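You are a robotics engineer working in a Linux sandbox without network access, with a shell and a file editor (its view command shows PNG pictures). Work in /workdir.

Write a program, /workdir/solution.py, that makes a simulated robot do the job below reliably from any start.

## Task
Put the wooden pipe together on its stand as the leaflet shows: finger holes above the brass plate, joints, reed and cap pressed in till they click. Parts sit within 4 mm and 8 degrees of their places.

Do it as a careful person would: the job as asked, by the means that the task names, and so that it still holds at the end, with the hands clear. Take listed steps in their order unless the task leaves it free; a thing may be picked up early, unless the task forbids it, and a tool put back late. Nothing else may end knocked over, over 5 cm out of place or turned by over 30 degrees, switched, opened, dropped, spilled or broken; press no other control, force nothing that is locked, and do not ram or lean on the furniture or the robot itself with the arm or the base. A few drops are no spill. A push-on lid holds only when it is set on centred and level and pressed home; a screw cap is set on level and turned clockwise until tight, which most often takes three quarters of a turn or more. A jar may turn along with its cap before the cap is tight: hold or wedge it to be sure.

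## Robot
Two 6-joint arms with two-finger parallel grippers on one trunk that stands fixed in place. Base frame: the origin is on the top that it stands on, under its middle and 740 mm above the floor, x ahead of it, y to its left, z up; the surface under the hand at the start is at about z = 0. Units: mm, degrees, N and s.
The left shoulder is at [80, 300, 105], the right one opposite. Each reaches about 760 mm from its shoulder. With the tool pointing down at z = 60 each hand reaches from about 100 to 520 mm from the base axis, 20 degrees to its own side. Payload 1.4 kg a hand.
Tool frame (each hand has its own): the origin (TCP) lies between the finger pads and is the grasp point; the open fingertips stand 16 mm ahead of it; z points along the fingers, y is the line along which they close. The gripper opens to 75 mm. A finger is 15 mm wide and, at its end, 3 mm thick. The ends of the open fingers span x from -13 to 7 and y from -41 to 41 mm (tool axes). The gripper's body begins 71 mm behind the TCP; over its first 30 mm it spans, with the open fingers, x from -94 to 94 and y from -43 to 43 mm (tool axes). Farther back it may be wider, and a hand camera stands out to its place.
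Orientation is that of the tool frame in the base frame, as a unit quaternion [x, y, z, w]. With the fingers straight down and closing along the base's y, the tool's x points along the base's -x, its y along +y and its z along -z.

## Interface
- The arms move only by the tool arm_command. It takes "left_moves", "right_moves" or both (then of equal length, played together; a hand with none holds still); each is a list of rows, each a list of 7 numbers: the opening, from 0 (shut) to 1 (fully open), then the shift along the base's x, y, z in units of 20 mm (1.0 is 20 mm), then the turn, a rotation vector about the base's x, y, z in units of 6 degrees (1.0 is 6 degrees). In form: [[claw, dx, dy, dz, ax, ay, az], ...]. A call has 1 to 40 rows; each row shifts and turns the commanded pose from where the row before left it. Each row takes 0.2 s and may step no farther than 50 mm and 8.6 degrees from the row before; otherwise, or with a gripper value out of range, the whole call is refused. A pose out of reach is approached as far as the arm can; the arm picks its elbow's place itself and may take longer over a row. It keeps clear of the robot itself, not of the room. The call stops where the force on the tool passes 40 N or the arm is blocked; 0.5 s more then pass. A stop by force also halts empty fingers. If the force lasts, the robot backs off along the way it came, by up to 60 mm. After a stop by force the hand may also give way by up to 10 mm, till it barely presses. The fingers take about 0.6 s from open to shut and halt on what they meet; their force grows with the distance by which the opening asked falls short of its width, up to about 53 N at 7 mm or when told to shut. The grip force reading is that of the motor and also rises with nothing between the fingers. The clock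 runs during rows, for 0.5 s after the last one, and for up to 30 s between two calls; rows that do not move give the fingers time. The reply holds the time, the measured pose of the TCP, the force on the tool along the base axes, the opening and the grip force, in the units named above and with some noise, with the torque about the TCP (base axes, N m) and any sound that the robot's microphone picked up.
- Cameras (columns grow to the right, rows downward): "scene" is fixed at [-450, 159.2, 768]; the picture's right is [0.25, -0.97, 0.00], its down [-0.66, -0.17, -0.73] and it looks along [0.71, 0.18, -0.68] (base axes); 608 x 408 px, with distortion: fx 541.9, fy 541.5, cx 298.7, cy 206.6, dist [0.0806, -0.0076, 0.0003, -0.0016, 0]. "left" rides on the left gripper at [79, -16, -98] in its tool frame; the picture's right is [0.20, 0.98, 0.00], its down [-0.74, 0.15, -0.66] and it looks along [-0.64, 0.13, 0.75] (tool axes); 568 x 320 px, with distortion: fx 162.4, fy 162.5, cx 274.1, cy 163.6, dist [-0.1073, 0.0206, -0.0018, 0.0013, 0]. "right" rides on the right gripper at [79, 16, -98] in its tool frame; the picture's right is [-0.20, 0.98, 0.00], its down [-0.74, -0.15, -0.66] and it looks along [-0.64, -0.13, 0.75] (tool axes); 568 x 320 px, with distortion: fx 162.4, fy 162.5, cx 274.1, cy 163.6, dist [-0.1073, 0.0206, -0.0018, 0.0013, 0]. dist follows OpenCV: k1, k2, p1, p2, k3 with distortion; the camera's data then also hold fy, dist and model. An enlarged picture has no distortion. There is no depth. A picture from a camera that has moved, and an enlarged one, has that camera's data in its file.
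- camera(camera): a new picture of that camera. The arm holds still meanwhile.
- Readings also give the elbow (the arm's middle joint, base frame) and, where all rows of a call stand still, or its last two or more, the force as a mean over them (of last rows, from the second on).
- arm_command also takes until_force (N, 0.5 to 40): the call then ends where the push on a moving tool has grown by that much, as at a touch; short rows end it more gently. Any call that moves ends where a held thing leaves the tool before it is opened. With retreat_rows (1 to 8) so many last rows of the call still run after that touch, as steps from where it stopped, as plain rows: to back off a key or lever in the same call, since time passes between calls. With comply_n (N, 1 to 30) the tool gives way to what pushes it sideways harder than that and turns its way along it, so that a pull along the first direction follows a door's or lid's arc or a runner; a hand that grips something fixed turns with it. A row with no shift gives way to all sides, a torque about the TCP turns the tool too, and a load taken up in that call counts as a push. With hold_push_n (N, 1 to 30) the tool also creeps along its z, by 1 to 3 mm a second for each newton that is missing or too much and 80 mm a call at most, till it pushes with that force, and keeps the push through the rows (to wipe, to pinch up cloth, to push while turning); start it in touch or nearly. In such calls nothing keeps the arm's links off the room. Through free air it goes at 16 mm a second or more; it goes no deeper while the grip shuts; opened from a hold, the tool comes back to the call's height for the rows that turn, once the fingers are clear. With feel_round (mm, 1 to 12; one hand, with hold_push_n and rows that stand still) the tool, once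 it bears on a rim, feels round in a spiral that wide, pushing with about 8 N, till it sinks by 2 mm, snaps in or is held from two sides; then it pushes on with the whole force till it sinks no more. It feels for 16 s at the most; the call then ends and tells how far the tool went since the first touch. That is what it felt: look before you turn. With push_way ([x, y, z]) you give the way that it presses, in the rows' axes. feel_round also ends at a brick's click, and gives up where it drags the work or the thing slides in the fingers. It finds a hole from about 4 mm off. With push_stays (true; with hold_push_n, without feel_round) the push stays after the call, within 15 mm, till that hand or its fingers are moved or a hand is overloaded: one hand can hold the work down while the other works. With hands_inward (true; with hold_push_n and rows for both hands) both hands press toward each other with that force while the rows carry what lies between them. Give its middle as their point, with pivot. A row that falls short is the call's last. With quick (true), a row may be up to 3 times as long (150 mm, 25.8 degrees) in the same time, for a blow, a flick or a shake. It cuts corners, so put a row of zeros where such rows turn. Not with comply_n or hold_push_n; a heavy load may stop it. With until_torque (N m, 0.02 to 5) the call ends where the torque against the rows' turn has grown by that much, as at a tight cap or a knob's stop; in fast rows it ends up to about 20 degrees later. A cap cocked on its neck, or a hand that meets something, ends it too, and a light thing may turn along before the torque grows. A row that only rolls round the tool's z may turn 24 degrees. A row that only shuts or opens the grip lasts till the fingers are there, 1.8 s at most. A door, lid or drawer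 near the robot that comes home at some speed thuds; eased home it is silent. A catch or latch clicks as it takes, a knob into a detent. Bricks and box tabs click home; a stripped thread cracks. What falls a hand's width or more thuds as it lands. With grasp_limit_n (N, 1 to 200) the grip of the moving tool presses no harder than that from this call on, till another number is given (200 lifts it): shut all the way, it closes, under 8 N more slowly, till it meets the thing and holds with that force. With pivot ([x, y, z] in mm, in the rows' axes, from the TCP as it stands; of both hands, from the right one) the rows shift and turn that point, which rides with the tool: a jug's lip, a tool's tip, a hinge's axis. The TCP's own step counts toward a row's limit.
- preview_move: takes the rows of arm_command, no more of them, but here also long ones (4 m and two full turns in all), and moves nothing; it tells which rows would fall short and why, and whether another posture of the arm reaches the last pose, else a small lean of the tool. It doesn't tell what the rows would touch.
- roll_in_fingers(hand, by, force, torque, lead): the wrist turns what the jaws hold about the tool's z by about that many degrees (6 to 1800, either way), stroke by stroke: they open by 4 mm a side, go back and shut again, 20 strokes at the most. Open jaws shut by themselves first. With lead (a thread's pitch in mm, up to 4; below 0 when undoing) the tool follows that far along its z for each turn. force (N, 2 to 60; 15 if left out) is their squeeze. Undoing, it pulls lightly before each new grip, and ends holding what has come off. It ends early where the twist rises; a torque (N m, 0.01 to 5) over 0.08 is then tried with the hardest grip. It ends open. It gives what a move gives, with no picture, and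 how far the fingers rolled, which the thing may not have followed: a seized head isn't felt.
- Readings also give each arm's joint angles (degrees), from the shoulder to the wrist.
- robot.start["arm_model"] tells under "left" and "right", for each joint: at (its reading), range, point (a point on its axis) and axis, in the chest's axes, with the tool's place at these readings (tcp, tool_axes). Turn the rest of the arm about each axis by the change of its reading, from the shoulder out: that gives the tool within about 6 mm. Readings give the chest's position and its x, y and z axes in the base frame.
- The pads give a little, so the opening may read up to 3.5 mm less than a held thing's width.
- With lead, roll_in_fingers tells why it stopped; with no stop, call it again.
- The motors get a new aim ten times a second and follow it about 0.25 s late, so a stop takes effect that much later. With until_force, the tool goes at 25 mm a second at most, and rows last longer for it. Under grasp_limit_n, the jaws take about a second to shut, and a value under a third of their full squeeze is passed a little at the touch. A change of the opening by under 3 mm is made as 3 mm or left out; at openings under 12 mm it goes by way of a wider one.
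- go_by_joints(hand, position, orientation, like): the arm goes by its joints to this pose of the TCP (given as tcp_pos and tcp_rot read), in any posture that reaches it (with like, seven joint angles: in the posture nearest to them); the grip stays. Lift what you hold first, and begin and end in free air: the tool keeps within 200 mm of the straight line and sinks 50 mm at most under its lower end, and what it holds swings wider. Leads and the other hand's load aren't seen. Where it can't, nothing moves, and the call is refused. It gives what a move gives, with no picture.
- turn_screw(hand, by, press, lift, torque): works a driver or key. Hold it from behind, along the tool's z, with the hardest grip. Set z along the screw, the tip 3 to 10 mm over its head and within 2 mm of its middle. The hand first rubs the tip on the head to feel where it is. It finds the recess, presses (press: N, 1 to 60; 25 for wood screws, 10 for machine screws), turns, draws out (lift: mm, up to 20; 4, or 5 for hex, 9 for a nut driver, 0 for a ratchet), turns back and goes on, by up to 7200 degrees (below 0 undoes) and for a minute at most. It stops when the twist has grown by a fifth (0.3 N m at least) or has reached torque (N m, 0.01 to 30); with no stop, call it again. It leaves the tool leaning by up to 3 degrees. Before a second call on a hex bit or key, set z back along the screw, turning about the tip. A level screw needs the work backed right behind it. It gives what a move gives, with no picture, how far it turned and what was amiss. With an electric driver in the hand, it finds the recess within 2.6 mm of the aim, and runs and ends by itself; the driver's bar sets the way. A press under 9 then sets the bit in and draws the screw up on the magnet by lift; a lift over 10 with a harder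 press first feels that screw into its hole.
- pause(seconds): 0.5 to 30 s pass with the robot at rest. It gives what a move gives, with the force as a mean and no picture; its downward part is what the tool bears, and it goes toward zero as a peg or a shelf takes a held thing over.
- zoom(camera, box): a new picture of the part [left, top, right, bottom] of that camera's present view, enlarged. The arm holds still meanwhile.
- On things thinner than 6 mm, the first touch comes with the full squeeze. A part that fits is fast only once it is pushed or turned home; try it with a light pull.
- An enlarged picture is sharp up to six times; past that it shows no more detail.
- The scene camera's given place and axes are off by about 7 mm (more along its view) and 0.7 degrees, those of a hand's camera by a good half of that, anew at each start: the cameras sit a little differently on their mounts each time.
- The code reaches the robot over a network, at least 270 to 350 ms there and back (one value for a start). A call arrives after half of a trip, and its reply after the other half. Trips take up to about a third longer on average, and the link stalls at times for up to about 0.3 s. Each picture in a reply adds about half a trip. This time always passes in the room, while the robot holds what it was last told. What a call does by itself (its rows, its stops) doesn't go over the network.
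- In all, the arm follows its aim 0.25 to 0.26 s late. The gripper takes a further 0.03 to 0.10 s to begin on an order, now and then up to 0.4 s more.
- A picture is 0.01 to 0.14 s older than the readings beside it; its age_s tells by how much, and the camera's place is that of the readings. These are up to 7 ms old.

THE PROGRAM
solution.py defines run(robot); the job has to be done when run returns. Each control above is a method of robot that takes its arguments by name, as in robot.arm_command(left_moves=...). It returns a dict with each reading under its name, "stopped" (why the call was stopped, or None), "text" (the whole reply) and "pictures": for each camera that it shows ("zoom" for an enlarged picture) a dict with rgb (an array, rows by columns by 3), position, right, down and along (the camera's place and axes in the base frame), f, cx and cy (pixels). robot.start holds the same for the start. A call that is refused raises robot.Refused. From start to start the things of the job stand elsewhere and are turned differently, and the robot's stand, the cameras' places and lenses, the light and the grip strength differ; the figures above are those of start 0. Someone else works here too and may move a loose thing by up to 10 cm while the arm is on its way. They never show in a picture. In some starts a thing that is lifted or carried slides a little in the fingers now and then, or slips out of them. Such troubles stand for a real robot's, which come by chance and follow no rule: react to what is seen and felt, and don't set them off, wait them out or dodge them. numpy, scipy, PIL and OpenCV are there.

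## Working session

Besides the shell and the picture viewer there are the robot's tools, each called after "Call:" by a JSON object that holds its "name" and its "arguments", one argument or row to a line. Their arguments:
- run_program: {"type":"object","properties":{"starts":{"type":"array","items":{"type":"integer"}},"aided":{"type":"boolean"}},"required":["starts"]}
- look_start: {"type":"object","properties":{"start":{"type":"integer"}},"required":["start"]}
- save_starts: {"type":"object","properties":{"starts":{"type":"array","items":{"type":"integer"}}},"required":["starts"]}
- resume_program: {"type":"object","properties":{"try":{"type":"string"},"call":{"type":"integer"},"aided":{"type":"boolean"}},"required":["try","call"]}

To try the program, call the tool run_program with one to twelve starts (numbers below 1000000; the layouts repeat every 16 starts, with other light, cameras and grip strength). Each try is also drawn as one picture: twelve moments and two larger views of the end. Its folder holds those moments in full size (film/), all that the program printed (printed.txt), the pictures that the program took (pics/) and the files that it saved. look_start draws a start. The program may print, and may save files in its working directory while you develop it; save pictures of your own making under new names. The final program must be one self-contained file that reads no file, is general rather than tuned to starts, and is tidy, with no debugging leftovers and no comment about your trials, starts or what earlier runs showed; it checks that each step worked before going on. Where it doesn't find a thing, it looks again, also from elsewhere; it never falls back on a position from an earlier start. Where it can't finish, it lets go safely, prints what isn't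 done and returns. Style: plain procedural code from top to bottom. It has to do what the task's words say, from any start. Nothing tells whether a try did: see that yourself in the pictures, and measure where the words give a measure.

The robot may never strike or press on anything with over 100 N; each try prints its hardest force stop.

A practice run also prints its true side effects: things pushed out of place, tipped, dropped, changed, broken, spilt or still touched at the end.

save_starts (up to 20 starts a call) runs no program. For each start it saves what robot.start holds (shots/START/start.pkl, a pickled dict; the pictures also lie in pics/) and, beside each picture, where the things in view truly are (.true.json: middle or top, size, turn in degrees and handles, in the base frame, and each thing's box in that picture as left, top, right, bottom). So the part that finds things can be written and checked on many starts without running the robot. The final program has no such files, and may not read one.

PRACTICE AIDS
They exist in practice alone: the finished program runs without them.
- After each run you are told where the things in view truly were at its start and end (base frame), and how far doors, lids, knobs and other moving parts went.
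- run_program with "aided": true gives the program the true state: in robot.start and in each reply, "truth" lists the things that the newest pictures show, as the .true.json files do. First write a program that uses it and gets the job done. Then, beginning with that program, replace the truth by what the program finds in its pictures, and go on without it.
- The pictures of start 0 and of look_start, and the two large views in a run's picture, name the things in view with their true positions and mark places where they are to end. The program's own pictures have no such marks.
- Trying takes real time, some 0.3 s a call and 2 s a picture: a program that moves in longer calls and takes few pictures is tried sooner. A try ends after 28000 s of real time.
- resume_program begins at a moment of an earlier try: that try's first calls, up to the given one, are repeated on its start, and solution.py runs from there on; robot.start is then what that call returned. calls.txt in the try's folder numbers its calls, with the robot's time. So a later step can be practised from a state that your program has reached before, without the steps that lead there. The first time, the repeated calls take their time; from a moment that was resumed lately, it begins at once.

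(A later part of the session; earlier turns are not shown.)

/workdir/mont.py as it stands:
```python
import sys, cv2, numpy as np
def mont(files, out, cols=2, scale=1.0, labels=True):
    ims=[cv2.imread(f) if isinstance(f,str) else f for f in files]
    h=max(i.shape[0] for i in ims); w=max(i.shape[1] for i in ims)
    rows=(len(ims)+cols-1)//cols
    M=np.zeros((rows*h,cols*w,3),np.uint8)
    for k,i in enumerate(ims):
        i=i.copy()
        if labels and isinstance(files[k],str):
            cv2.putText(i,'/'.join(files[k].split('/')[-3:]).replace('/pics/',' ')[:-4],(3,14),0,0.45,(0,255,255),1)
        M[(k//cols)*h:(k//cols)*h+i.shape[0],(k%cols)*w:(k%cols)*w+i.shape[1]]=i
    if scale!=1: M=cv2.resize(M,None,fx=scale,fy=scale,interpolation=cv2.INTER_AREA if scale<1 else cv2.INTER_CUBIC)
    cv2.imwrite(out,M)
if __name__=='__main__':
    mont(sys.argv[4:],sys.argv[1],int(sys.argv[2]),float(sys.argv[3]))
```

```bash
cd /workdir && ls -la . src && wc -l src/*.py && cat t_base.py t_util.py dev.py
```

```text
.:
total 204
drwxr-xr-x  9 agent agent  4096 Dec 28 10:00 .
drwxr-xr-x 22 root  root   4096 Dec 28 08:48 ..
drwxr-xr-x  2 agent agent  4096 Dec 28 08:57 __pycache__
-rw-r--r--  1 agent agent  1557 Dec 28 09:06 calib0.py
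-rw-r--r--  1 agent agent  1561 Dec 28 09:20 calib1.py
-rw-r--r--  1 agent agent  2207 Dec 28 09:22 calib2.py
-rw-r--r--  1 agent agent   683 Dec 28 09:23 calib3.py
-rw-r--r--  1 agent agent  3149 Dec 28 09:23 calib4.py
-rw-r--r--  1 agent agent  1996 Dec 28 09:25 calib5.py
-rw-r--r--  1 agent agent  3147 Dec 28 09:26 calib6.py
-rw-r--r--  1 agent agent  2529 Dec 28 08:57 dev.py
-rw-r--r--  1 agent agent  2686 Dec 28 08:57 kin.py
-rw-r--r--  1 agent agent   825 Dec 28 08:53 mont.py
drwxr-xr-x  2 agent agent  4096 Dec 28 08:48 pics
-rw-r--r--  1 agent agent 53840 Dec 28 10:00 pipe.py
drwxr-xr-x 22 agent agent  4096 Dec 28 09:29 runs
-rw-r--r--  1 agent agent  1313 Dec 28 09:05 shape.py
-rw-r--r--  1 agent agent  3109 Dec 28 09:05 shape2.py
-rw-r--r--  1 agent agent  2285 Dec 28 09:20 shape3.py
drwxr-xr-x 18 agent agent  4096 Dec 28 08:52 shots
-rw-r--r--  1 agent agent  2677 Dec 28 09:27 solution.py
drwxr-xr-x  2 agent agent  4096 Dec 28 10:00 src
drwxr-xr-x  3 agent agent  4096 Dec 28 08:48 start0
-rw-r--r--  1 agent agent  1056 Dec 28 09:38 stiff1.py
-rw-r--r--  1 agent agent   242 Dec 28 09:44 t_base.py
-rw-r--r--  1 agent agent  1950 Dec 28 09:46 t_cal.py
-rw-r--r--  1 agent agent  2126 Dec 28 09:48 t_col.py
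-rw-r--r--  1 agent agent   719 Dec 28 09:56 t_d.py
-rw-r--r--  1 agent agent  1936 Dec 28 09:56 t_det.py
-rw-r--r--  1 agent agent  1036 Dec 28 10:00 t_sc.py
-rw-r--r--  1 agent agent  2271 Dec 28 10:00 t_util.py
-rw-r--r--  1 agent agent  1204 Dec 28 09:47 t_v1.py
-rw-r--r--  1 agent agent  1524 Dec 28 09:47 t_v2.py
-rw-r--r--  1 agent agent  1412 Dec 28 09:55 t_v3.py
drwxr-xr-x  2 agent agent  4096 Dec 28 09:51 tmp
-rw-r--r--  1 agent agent  8568 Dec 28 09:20 vis.py

src:
total 80
drwxr-xr-x 2 agent agent 4096 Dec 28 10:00 .
drwxr-xr-x 9 agent agent 4096 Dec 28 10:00 ..
-rw-r--r-- 1 agent agent 3119 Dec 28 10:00 a_head.py
-rw-r--r-- 1 agent agent 6427 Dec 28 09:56 b_shapes.py
-rw-r--r-- 1 agent agent 5590 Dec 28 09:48 c_arm.py
-rw-r--r-- 1 agent agent 4437 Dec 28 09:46 d_outline.py
-rw-r--r-- 1 agent agent 7743 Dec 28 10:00 e_picture.py
-rw-r--r-- 1 agent agent 3883 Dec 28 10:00 f_estimate.py
-rw-r--r-- 1 agent agent 5204 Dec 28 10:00 g_find.py
-rw-r--r-- 1 agent agent 5111 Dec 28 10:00 h_paths.py
-rw-r--r-- 1 agent agent 3572 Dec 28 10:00 i_moves.py
-rw-r--r-- 1 agent agent 6709 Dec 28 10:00 j_look.py
-rw-r--r-- 1 agent agent 2027 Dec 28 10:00 z_run.py
  102 src/a_head.py
  126 src/b_shapes.py
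  121 src/c_arm.py
   88 src/d_outline.py
  145 src/e_picture.py
   78 src/f_estimate.py
   95 src/g_find.py
  102 src/h_paths.py
   86 src/i_moves.py
  142 src/j_look.py
   36 src/z_run.py
 1121 total
import re
def build(out='pipe.py'):
    import glob
    s=''.join(open(f).read().rstrip('\n')+'\n\n\n' for f in sorted(glob.glob('/workdir/src/*.py')))
    open('/workdir/'+out,'w').write(s.rstrip('\n')+'\n')
if __name__=='__main__': build()
import sys,pickle,json; sys.path.insert(0,'/workdir')
import numpy as np, cv2
import pipe as P
from pipe import *
from dev import load
from mont import mont
np.set_printoptions(suppress=True,linewidth=220,precision=1,sign=' ',floatmode='fixed')
cv2.setNumThreads(1)
NAMES={'pipe stand':'stand','joint rack':'rack','pipe bell':'bell','wide ferrule':'wide ferrule','narrow ferrule':'narrow ferrule','thick pipe joint':'thick joint','slim pipe joint':'slim joint','cane reed':'reed','reed cap':'cap','leaflet':'leaflet'}
def tpose(t):
    n=NAMES[t['name']]; return shift(*t['centre'])@turn(Z,t['yaw'])@turn(Y,t['tilt'])@shift(0,0,-t['size'][2]/2)
def truth(s):
    return {NAMES[x['name']]:tpose(x) for c in('scene','left','right') for x in json.load(open(f'/workdir/shots/{s%16}/pics/000_{c}.true.json'))['things']}
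def cpose(p): return pose(Rotation.from_matrix(np.array([p['right'],p['down'],p['along']]).T).as_matrix(),p['position'])
def rpose(r,h): return pose(Rotation.from_quat(r[h+'_tcp_rot']).as_matrix(),r[h+'_tcp_pos'])
def world(start,h):
    side=1 if h=='left' else -1; w=SimpleNamespace(hand=h,side=side,base=shift(60,300*side,105),errors=ERRORS.copy(),spread=np.diag(ERROR_SPREAD**2),spots=[],things={},sightings=[],opening=75,idle=np.zeros((0,4)))
    w.mount=inverse(rpose(start,h))@cpose(start['pictures'][h]); w.scene=cpose(start['pictures']['scene']); w.joints=solve_joints(rpose(start,h),w.base); return w
def dots(im,uv,c,k=1,r=.7):
    for a,b in (uv+.5)*k-.5:
        if abs(a)<1e4 and abs(b)<1e4: cv2.circle(im,(int(a*16),int(b*16)),int(r*16),c,-1,cv2.LINE_AA,4)
def draw(w,pic,names=None,k=1,balls=False,im=None,seen=None,c=(255,0,0)):
    if im is None: im=cv2.resize(pic.rgb[...,::-1],None,fx=k,fy=k,interpolation=cv2.INTER_CUBIC)
    C=camera_of(w,pic.joints,pic.by_hand)
    for n in (w.things if names is None else names):
        S=expect(w,pic,spot_of(w,n))[0] if seen is None else seen
        pts,d,sh=shown_edges(w,pic,n,S); dots(im,pixels(pic,carry(S,pts)),c,k)
    if balls:
        B=robot_balls(w,pic.joints,pic.opening); c=carry(inverse(C),B[:,:3])
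        for p,uv,r in zip(c,pixels(pic,c),B[:,3]):
            if p[2]>r+10: cv2.circle(im,tuple(int(v*k) for v in uv),int(k*r*pic.focal/p[2]),(0,255,0),1,cv2.LINE_AA)
    return im
"development helpers: logging wrapper round the robot and simple moves"
import numpy as np, pickle, time, cv2
from kin import *
class Log:
    def __init__(s,robot):
        s.r=robot; s.start=robot.start; s.Refused=robot.Refused; s.items=[('start',{},s.strip(robot.start),'')]; s.tag=''; s.n=0
    def strip(s,r):
        o={k:v for k,v in r.items() if k not in('pictures','text')}
        o['pictures']={k:{**{a:b for a,b in p.items() if a!='rgb'},'jpg':cv2.imencode('.jpg',p['rgb'][...,::-1],[1,97,cv2.IMWRITE_JPEG_SAMPLING_FACTOR,cv2.IMWRITE_JPEG_SAMPLING_FACTOR_444])[1]} for k,p in r.get('pictures',{}).items()}
        o['text']=r.get('text')
        return o
    def __getattr__(s,name):
        def f(**k):
            r=getattr(s.r,name)(**k); s.items.append((name,k,s.strip(r),s.tag)); return r
        return f
    def save(s): pickle.dump(s.items,open('log.pkl','wb'))
def load(path):
    it=pickle.load(open(path+'/log.pkl','rb'))
    for n,k,r,t in it:
        for p in r['pictures'].values(): p['rgb']=cv2.imdecode(p['jpg'],1)[...,::-1].copy()
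    return it
def rd(r,h): return pose(Rot.from_quat(r[h+'_tcp_rot']).as_matrix(),r[h+'_tcp_pos'])
def project(p,X):
    d=np.atleast_2d(X)-p['position']; z=d@p['along']; x=d@p['right']/z; y=d@p['down']/z
    if 'dist' in p:
        k1,k2,p1,p2,k3=p['dist']; r2=x*x+y*y; g=1+r2*(k1+r2*(k2+r2*k3))
        x,y=x*g+2*p1*x*y+p2*(r2+2*x*x),y*g+p1*(r2+2*y*y)+2*p2*x*y
    return np.c_[p['f']*x+p['cx'],p.get('fy',p['f'])*y+p['cy']]
class Arm:
    def __init__(s,robot,h):
        s.R=robot; s.h=h; s.side=1 if h=='left' else -1; s.last=robot.start; s.cmd=rd(s.last,h); s.claw=1
    def rows(s,Ts,**k):
        rows=[]
        for T in Ts:
            dp=T[:3,3]-s.cmd[:3,3]; dr=Rot.from_matrix(T[:3,:3]@s.cmd[:3,:3].T).as_rotvec(degrees=True)
            n=int(max(1,np.ceil(max(np.linalg.norm(dp)/k.get('step',45),np.linalg.norm(dr)/8))))
            rows+=[[s.claw,*map(float,dp/n/20),*map(float,dr/n/6)]]*n; s.cmd=T.copy()
        k.pop('step',0)
        for i in range(0,len(rows),40):
            s.last=s.R.arm_command(**{s.h+'_moves':rows[i:i+40]},**k)
            if s.last['stopped']: print('STOP',s.last['stopped']); break
        return s.last
    def joints(s,T):
        a=ik(s.cmd,s.side); b=ik(T,s.side); n=int(np.abs(b-a).max()/6)+1
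        return s.rows([fk(a+(b-a)*(i+1)/n,s.side) for i in range(n)])
    def err(s):
        T=rd(s.last,s.h); return (T[:3,3]-s.cmd[:3,3]).round(1), Rot.from_matrix(T[:3,:3]@s.cmd[:3,:3].T).as_rotvec(degrees=True).round(1)
```

```bash
cd /workdir && cat src/a_head.py src/b_shapes.py src/c_arm.py
```

```text
"""Put the wooden pipe together on its stand.

The things are found by their colours and outlines. Every outline that is seen
also refines a model of how the arm and the cameras differ from their readings,
and all moves are planned in that corrected frame (z = 0 is the table).
Units: mm, degrees, N. Poses are 4 x 4 matrices; most helpers take stacks of them.
"""
from types import SimpleNamespace

import cv2
import numpy as np
from scipy.sparse.csgraph import dijkstra
from scipy.spatial import ConvexHull
from scipy.spatial.transform import Rotation

X, Y, Z = 0, 1, 2
UP = np.array([0.0, 0.0, 1.0])


# ---------------------------------------------------------------- geometry

def unit(v):
    return v / np.maximum(np.linalg.norm(v, axis=-1, keepdims=True), 1e-9)


def flip(matrix):
    return np.swapaxes(matrix, -1, -2)


def wrap(angle, period=360):
    return (angle + period / 2) % period - period / 2


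def bearing(v):
    return np.degrees(np.arctan2(v[..., 1], v[..., 0]))


def pose(rotation, place):
    place = np.asarray(place, float)
    out = np.zeros(np.broadcast_shapes(rotation.shape[:-2], place.shape[:-1]) + (4, 4))
    out[..., :3, :3], out[..., :3, 3], out[..., 3, 3] = rotation, place, 1
    return out


def shift(x, y, z):
    return pose(np.eye(3), np.stack(np.broadcast_arrays(x, y, z), -1))


def turn(axis, angle):
    c, s = np.cos(np.radians(angle)), np.sin(np.radians(angle))
    i, j = (axis + 1) % 3, (axis + 2) % 3
    out = np.zeros(np.shape(angle) + (4, 4)) + np.eye(4)
    out[..., i, i], out[..., i, j], out[..., j, i], out[..., j, j] = c, -s, s, c
    return out


def inverse(T):
    back = flip(T[..., :3, :3])
    return pose(back, -(back @ T[..., :3, 3:])[..., 0])


def carry(T, points):
    """Points of the frame T in its parent frame."""
    return np.asarray(points, float) @ flip(T[..., :3, :3]) + T[..., None, :3, 3]


def moved(T, twist):
    """T shifted by twist[:3] and turned about its own origin by twist[3:]."""
    twist = np.asarray(twist, float)
    spin = Rotation.from_rotvec(twist[..., 3:], degrees=True).as_matrix()
    return pose(spin @ T[..., :3, :3], T[..., :3, 3] + twist[..., :3])


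def gap(T, start):
    """The twist that moves start to T."""
    spin = Rotation.from_matrix(T[..., :3, :3] @ flip(start[..., :3, :3])).as_rotvec(degrees=True)
    return np.concatenate([T[..., :3, 3] - start[..., :3, 3], spin], -1)


def lever(offset):
    """Maps a twist about a point to the same twist about that point plus offset."""
    out = np.zeros(offset.shape[:-1] + (6, 6)) + np.eye(6)
    out[..., :3, 3:] = np.radians(flip(np.cross(np.eye(3), offset[..., None, :])))
    return out


def axes_of(T):
    """Maps a twist in the axes of T to its parent's axes."""
    out = np.zeros(T.shape[:-2] + (6, 6))
    out[..., :3, :3] = out[..., 3:, 3:] = T[..., :3, :3]
    return out


def grid(*values):
    return [a.ravel() for a in np.meshgrid(*values, indexing="ij")]


def ring(radius, height, count=12):
    angle = np.arange(count) * 2 * np.pi / count
    return np.c_[radius * np.cos(angle), radius * np.sin(angle), np.full(count, height)]


# ---------------------------------------------------------------- the things

def lathe(*profile):
    """A turned solid, from its (radius, height) profile, walked anticlockwise."""
    profile = np.array(profile, float)
    walls = ConvexHull(np.r_[profile, profile * [-1, 1]]).equations
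    return {"profile": profile, "walls": walls[walls[:, 0] > -1e-6]}


def block(corners):
    """A convex solid. A ridge holds its two ends and the planes that meet in it."""
    hull = ConvexHull(np.array(corners, float))
    planes = hull.equations
    ridges = [np.r_[hull.points[np.delete(face, k)].ravel(), planes[i], planes[j]]
              for i, face in enumerate(hull.simplices) for k, j in enumerate(hull.neighbors[i])
              if j > i and planes[i, :3] @ planes[j, :3] < 0.9999]
    return {"planes": np.unique(planes.round(6), axis=0), "ridges": np.array(ridges)}


def mirrored(*corners):
    return [(i * x, j * y, z) for x, y, z in corners for i in (1, -1) for j in (1, -1)]


def slab(x, y, height, bevel):
    levels = [(bevel, bevel, 0), (0, bevel, bevel), (bevel, 0, bevel)]
    levels += [(u, v, height - h) for u, v, h in levels]
    return block(mirrored(*[(x - u, y - v, h) for u, v, h in levels]))


def mark(*corners):
    """The border of a patch on a top face."""
    return {"border": np.array(corners + corners[:1], float)}


def stem(low, high, count=5):
    return np.linspace([0, 0, low], [0, 0, high], count)


def patch(xs, ys, z):
    return np.column_stack(grid(xs, ys, [z]))


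def lying(middle, height, tilt=90):
    return shift(0, 0, height) @ turn(Y, tilt) @ shift(0, 0, -middle)


def frame_of(x, y, z):
    return np.array([(x * i, y * j, z) for i in (-1, -0.5, 0, 0.5, 1) for j in (-1, -0.5, 0, 0.5, 1)
                     if max(abs(i), abs(j)) == 1])


def shape(solids, paint, halo, rests):
    """paint: points that show a colour from any side; halo: points just outside;
    rests: the ways it can stand or lie over the origin."""
    corners = np.concatenate([
        np.concatenate([ring(r, h, 6) for r, h in solid["profile"] if r > 0]) if "profile" in solid
        else np.linspace(solid["ridges"][:, :3], solid["ridges"][:, 3:6], 5).reshape(-1, 3)
        for solid in solids if "border" not in solid])
    middle = (corners.min(0) + corners.max(0)) / 2
    return SimpleNamespace(solids=solids, paint=paint, halo=halo, rests=rests, corners=corners, middle=middle,
                           size=np.linalg.norm(corners - middle, axis=1).max(), height=corners[:, 2].max())


def sleeve(radius, *heights):
    return np.concatenate([ring(radius, h, 6) for h in heights])


def on_board(us, vs, out=0):
    """Points of the leaflet's sloping board, across it and up it."""
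    return carry(shift(0, -94.5, 0) @ turn(X, 60), patch(us, vs, out))


# Mean and spread of brightness, redness and yellowness, against the table's.
COLOURS = {
    "table": ((-0.1, 0, 0), (0.3, 0.04, 0.045)), "white": ((0.28, -0.14, -0.18), (0.25, 0.05, 0.06)),
    "stone": ((0, -0.16, -0.25), (0.25, 0.05, 0.06)), "brass": ((-0.4, 0.09, 0.62), (0.55, 0.13, 0.27)),
    "cherry": ((-0.05, 0.12, 0.15), (0.25, 0.05, 0.06)), "boxwood": ((-0.05, 0.02, 0.29), (0.45, 0.08, 0.13)),
    "steel": ((-0.2, -0.11, -0.13), (0.55, 0.06, 0.08)), "red": ((-0.6, 0.8, 0.1), (0.5, 0.3, 0.2)),
    "green": ((-1.1, -0.45, 0.22), (0.5, 0.25, 0.15)), "cane": ((0.15, -0.05, 0.05), (0.3, 0.05, 0.07)),
    "black": ((-1.2, -0.1, -0.17), (0.45, 0.07, 0.1))}
STANDING = np.eye(4)
SHAPES = {
    "leaflet": shape(
        [block(np.r_[on_board([-211, 211], [0, 299]), on_board([-211, 211], [3, 299], -1.5)])],
        [("white", on_board([-195, -120, -40, 40, 120, 195], [12, 130, 255]))],
        np.r_[patch([-180, -90, 0, 90, 180], [-116], 0), on_board([-232, 232], [15, 50])], [STANDING]),
    "stand": shape(
        [slab(60, 60, 22, 1.9), lathe((0, 22), (8.2, 22), (8.2, 67), (6.2, 69), (0, 69)),
         mark((-35, -57, 22.5), (35, -57, 22.5), (35, -44, 22.5), (-35, -44, 22.5))],
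        [("stone", np.r_[patch([-48, 48], [-48, 0, 48], 22), patch([-24, 24], [-24, 24, 48], 22)]),
         ("brass", patch([-22, 0, 22], [-50.5], 22))],
        frame_of(76, 76, 11), [STANDING]),
    "rack": shape(
        [slab(85, 28, 24, 1), mark(*ring(9.5, 24.1) - [58, 0, 0])],
        [("cherry", patch([-78, -32, 32, 78], [-18, 0, 18], 24))],
        np.r_[frame_of(100, 45, 12), patch([-98, 98], [-12, 12], 24)], [STANDING]),
    "bell": shape(
        [lathe((0, 0), (35.1, 0), (35.1, 2.3), (29.1, 8.9), (22.8, 15.4), (17.4, 26.1), (16.5, 36.3), (16.5, 45.7),
               (16.7, 52), (13.2, 52), (13.2, 64), (10.3, 64), (10.3, 40), (0, 40))],
        [("boxwood", np.r_[ring(22, 8, 6), stem(15, 40, 3)])], np.r_[ring(45, 4), ring(27, 45, 6)],
        [STANDING, lying(32, 23.1, 109.5)]),
    "wide ferrule": shape(
        [lathe((14.15, 0), (17, 0), (17, 11.8), (14.15, 11.8))],
        [("steel", np.r_[ring(15.5, 11, 8), ring(15.5, 5, 8)])], ring(25, 6), [STANDING]),
    "thick joint": shape(
        [lathe((0, 0), (6.25, 0), (8.7, 2.9), (8.7, 17.4), (16, 17.4), (16, 20.8), (14.4, 26.4), (12.95, 86.5),
               (13.55, 95), (10.55, 95), (10.55, 107), (8.2, 107), (8.2, 80), (0, 80))],
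        [("boxwood", stem(30, 98, 7)), ("red", stem(7, 9, 1))], sleeve(22, 20, 55, 90),
        [lying(53.5, 15, 91), STANDING]),
    "narrow ferrule": shape(
        [lathe((11.6, 0), (14.5, 0), (14.5, 11.8), (11.6, 11.8))],
        [("brass", np.r_[ring(13, 11, 8), ring(13, 5, 8)])], ring(22, 6), [STANDING]),
    "slim joint": shape(
        [lathe((0, 0), (4.5, 0), (6.7, 2.9), (6.7, 17.4), (13.5, 17.4), (13.5, 20.8), (12.2, 25.8), (11, 86.3),
               (11.7, 95), (8, 95), (8, 107), (4, 107), (4, 90), (0, 90))],
        [("boxwood", stem(30, 98, 7))], sleeve(20, 40, 65, 90), [shift(0, 0, 7), lying(53.5, 12.7, 91)]),
    "reed": shape(
        [lathe((0, 0), (2.6, 0), (2.6, 13), (4.6, 13), (4.8, 20), (4, 26), (0, 26)),
         block(mirrored((3, 2.5, 26), (5.6, 1.2, 35), (6, 0.4, 43)))],
        [("green", stem(17, 21, 2)), ("cane", stem(34, 38, 1))], sleeve(13, 20, 36),
        [shift(0, 0, 11), lying(21.5, 4.8) @ turn(Z, 90)]),
    "cap": shape(
        [lathe((0, 45), (8.4, 45), (8.4, 1.1), (9.3, 0), (12.05, 0), (11.9, 47.5), (8.55, 53), (0, 53))],
        [("black", stem(8, 45))], np.r_[sleeve(20, 10, 43), stem(-14, 67, 2)], [lying(26.5, 12), STANDING]),
}
RACKED = ("slim joint", "reed")
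# ---------------------------------------------------------------- the arm

# Joints: yaw, shoulder, elbow, wrist pitch, wrist swing, roll.
LINKS = [((0, 0, 0), Z), ((20, 0, 0), Y), ((0, 0, 264), Y), ((-60, 0, 245), Y), ((-0.7, 0, 73.7), X), ((0, 0, 0), Z)]
HAND = (44.5, 0, 166.6)
LOW = np.array([-145, -86, 6, -85, -85, -115])
HIGH = np.array([145, 116, 173, 85, 85, 115])
STIFFNESS = np.array([80, 80, 80, 10, 10, 10])  # N m per radian

# What is calibrated, with what to expect of it: joint offsets (6), shoulder gain and
# sag of three joints (4), then twists of the arm's base, the hand camera and the scene camera.
ERRORS, ERROR_SPREAD = np.array([
    (0, 0.7), (0.3, 0.6), (-0.9, 0.9), (0, 3), (0, 2), (0, 2.6), (0.45, 0.25), (0.18, 0.1), (0.17, 0.12), (0.58, 0.15),
    (0, 10), (0, 4), (-2.5, 3.5), (-0.2, 0.35), (-0.75, 0.4), (0, 0.05),
    *[(0, 3.5)] * 3, *[(0, 0.35)] * 3, *[(0, 7)] * 3, *[(0, 0.6)] * 3]).T
BENDS, BASE, MOUNT, SCENE = slice(0, 10), slice(10, 16), slice(16, 22), slice(22, 28)


def frames(joints, base):
    """The frames of the six links and of the tool."""
    out = [base]
    for j, (offset, axis) in enumerate(LINKS):
        out.append(out[-1] @ shift(*offset) @ turn(axis, joints[..., j]))
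    return np.stack(out[1:] + [out[-1] @ shift(*HAND)], -3)


def solve_joints(tool, base):
    """Joint angles that give a tool pose; nan where it is too far away."""
    wrist = inverse(base) @ tool @ inverse(shift(*HAND))
    yaw = bearing(wrist[..., :3, 3])
    wrist = shift(-20, 0, 0) @ turn(Z, -yaw) @ wrist
    pitch = np.degrees(np.arctan2(wrist[..., 0, 2], wrist[..., 2, 2])) % 360
    swing = -np.degrees(np.arcsin(np.clip(wrist[..., 1, 2], -1, 1)))
    roll = bearing((turn(X, -swing) @ turn(Y, -pitch) @ wrist)[..., 0])
    reach = wrist[..., :3, 3] - turn(Y, pitch)[..., :3, :3] @ LINKS[4][0]
    upper, fore = LINKS[2][0][2], np.hypot(60, 245)
    cosine = ((reach ** 2).sum(-1) - upper ** 2 - fore ** 2) / (2 * upper * fore)
    bend = np.arccos(np.where(np.abs(cosine) < 1, cosine, np.nan))
    shoulder = np.degrees(np.arctan2(reach[..., 0], reach[..., 2])
                          - np.arctan2(fore * np.sin(bend), upper + fore * np.cos(bend)))
    elbow = np.degrees(bend + np.arctan2(60, 245))
    return np.stack([yaw, shoulder, elbow, pitch - shoulder - elbow, swing, roll], -1)


def leeway(joints):
    """Degrees to the nearest joint limit."""
    return np.nan_to_num(np.minimum(joints - LOW, HIGH - joints).min(-1), nan=-99)


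def joint_twists(chain, point):
    """How a degree of each joint moves the hand about a point (one column for each joint)."""
    axes = np.stack([chain[..., j, :3, axis] for j, (_, axis) in enumerate(LINKS)], -2)
    arms = point[..., None, :] - chain[..., :6, :3, 3]
    return flip(np.concatenate([np.radians(np.cross(axes, arms)), axes], -1))


def bend_terms(joints):
    """Maps the calibration's first ten values to the error of each joint."""
    chain = frames(joints, np.eye(4))
    elbow, wrist, swing = (chain[..., j, :3, 3] for j in (2, 3, 4))
    weights = [(1.0, (elbow + wrist) / 2), (0.45, (wrist + swing) / 2), (0.9, swing + 50 * chain[..., 5, :3, 2])]
    terms = np.zeros(joints.shape + (10,)) + np.eye(6, 10)
    terms[..., 1, 6] = np.radians(joints[..., 1] + 10)
    for k, j in enumerate((2, 3, 4)):
        moment = sum(np.cross(at - chain[..., j, :3, 3], -mass * UP) for mass, at in weights[k:])
        terms[..., j, 7 + k] = (moment * chain[..., j, :3, LINKS[j][1]]).sum(-1) / 100
    return terms


def true_frames(w, joints):
    return frames(joints + bend_terms(joints) @ w.errors[BENDS], moved(w.base, w.errors[BASE]))


def true_tool(w, joints):
    return true_frames(w, joints)[..., -1, :, :]


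def joints_for(w, tool):
    """The joint readings at which the tool truly has this pose."""
    true = joints = solve_joints(tool, moved(w.base, w.errors[BASE]))
    for _ in range(2):
        joints = true - bend_terms(joints) @ w.errors[BENDS]
    return joints


def aim(azimuth, tilt):
    """The tool leaning from straight down toward an azimuth, with the fingers closing level."""
    return turn(Z, azimuth) @ turn(Y, 180 - tilt)


def beads(start, end, count):
    return np.linspace(start, end, count)


# The robot as balls (x, y, z, radius): one finger when shut, the gripper, and the links.
FINGER = np.concatenate([beads((7 - r, r, z, r), (x + r, r, z, r), count) for x, z, r, count in (
    (-9, 13.5, 2.5, 3), (-12, 8, 3, 3), (-17, 1, 4, 3), (-23, -8, 5.5, 3), (-33, -19, 7.5, 3),
    (-46, -32, 10.5, 3), (-66, -45, 14, 3), (-96, -62, 18, 4))])
GRIPPER = np.r_[
    np.c_[patch([-80, -46, -12], [-24, 24], -90), np.full(6, 22)],
    beads((-44.5, 0, -110, 34), (-44.5, 0, -170, 38), 3), beads((0, 0, -120, 8), (60, 0, -108, 8), 5)]
FOREARM = np.r_[beads((0, 0, 0, 48), (-60, 0, 60, 40), 2), beads((-60, 0, 105, 32), (-60, 0, 245, 38), 4)]
UPPER_ARM = beads((0, 0, 0, 45), (0, 0, 220, 38), 6)
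WRIST = np.array([(0, 0, 35, 38), (0, 0, 74, 42), (-35, 0, 74, 40)])


def placed(T, balls):
    centres = carry(T, balls[:, :3])
    return np.concatenate([centres, np.broadcast_to(balls[:, 3:], centres.shape[:-1] + (1,))], -1)


def finger_balls(opening):
    finger = FINGER + [0, opening / 2, 0, 0]
    return np.r_[finger, finger * [1, -1, 1, 1]]


def body_balls(w, chain):
    """Gripper, camera, wrist, forearm and upper arm."""
    gripper = np.r_[GRIPPER, [[*w.mount[:3, 3] + [6, 0, -7], 21]]]
    parts = ((6, gripper), (3, WRIST), (2, FOREARM), (1, UPPER_ARM))
    return np.concatenate([placed(chain[..., j, :, :], balls) for j, balls in parts], -2)
```

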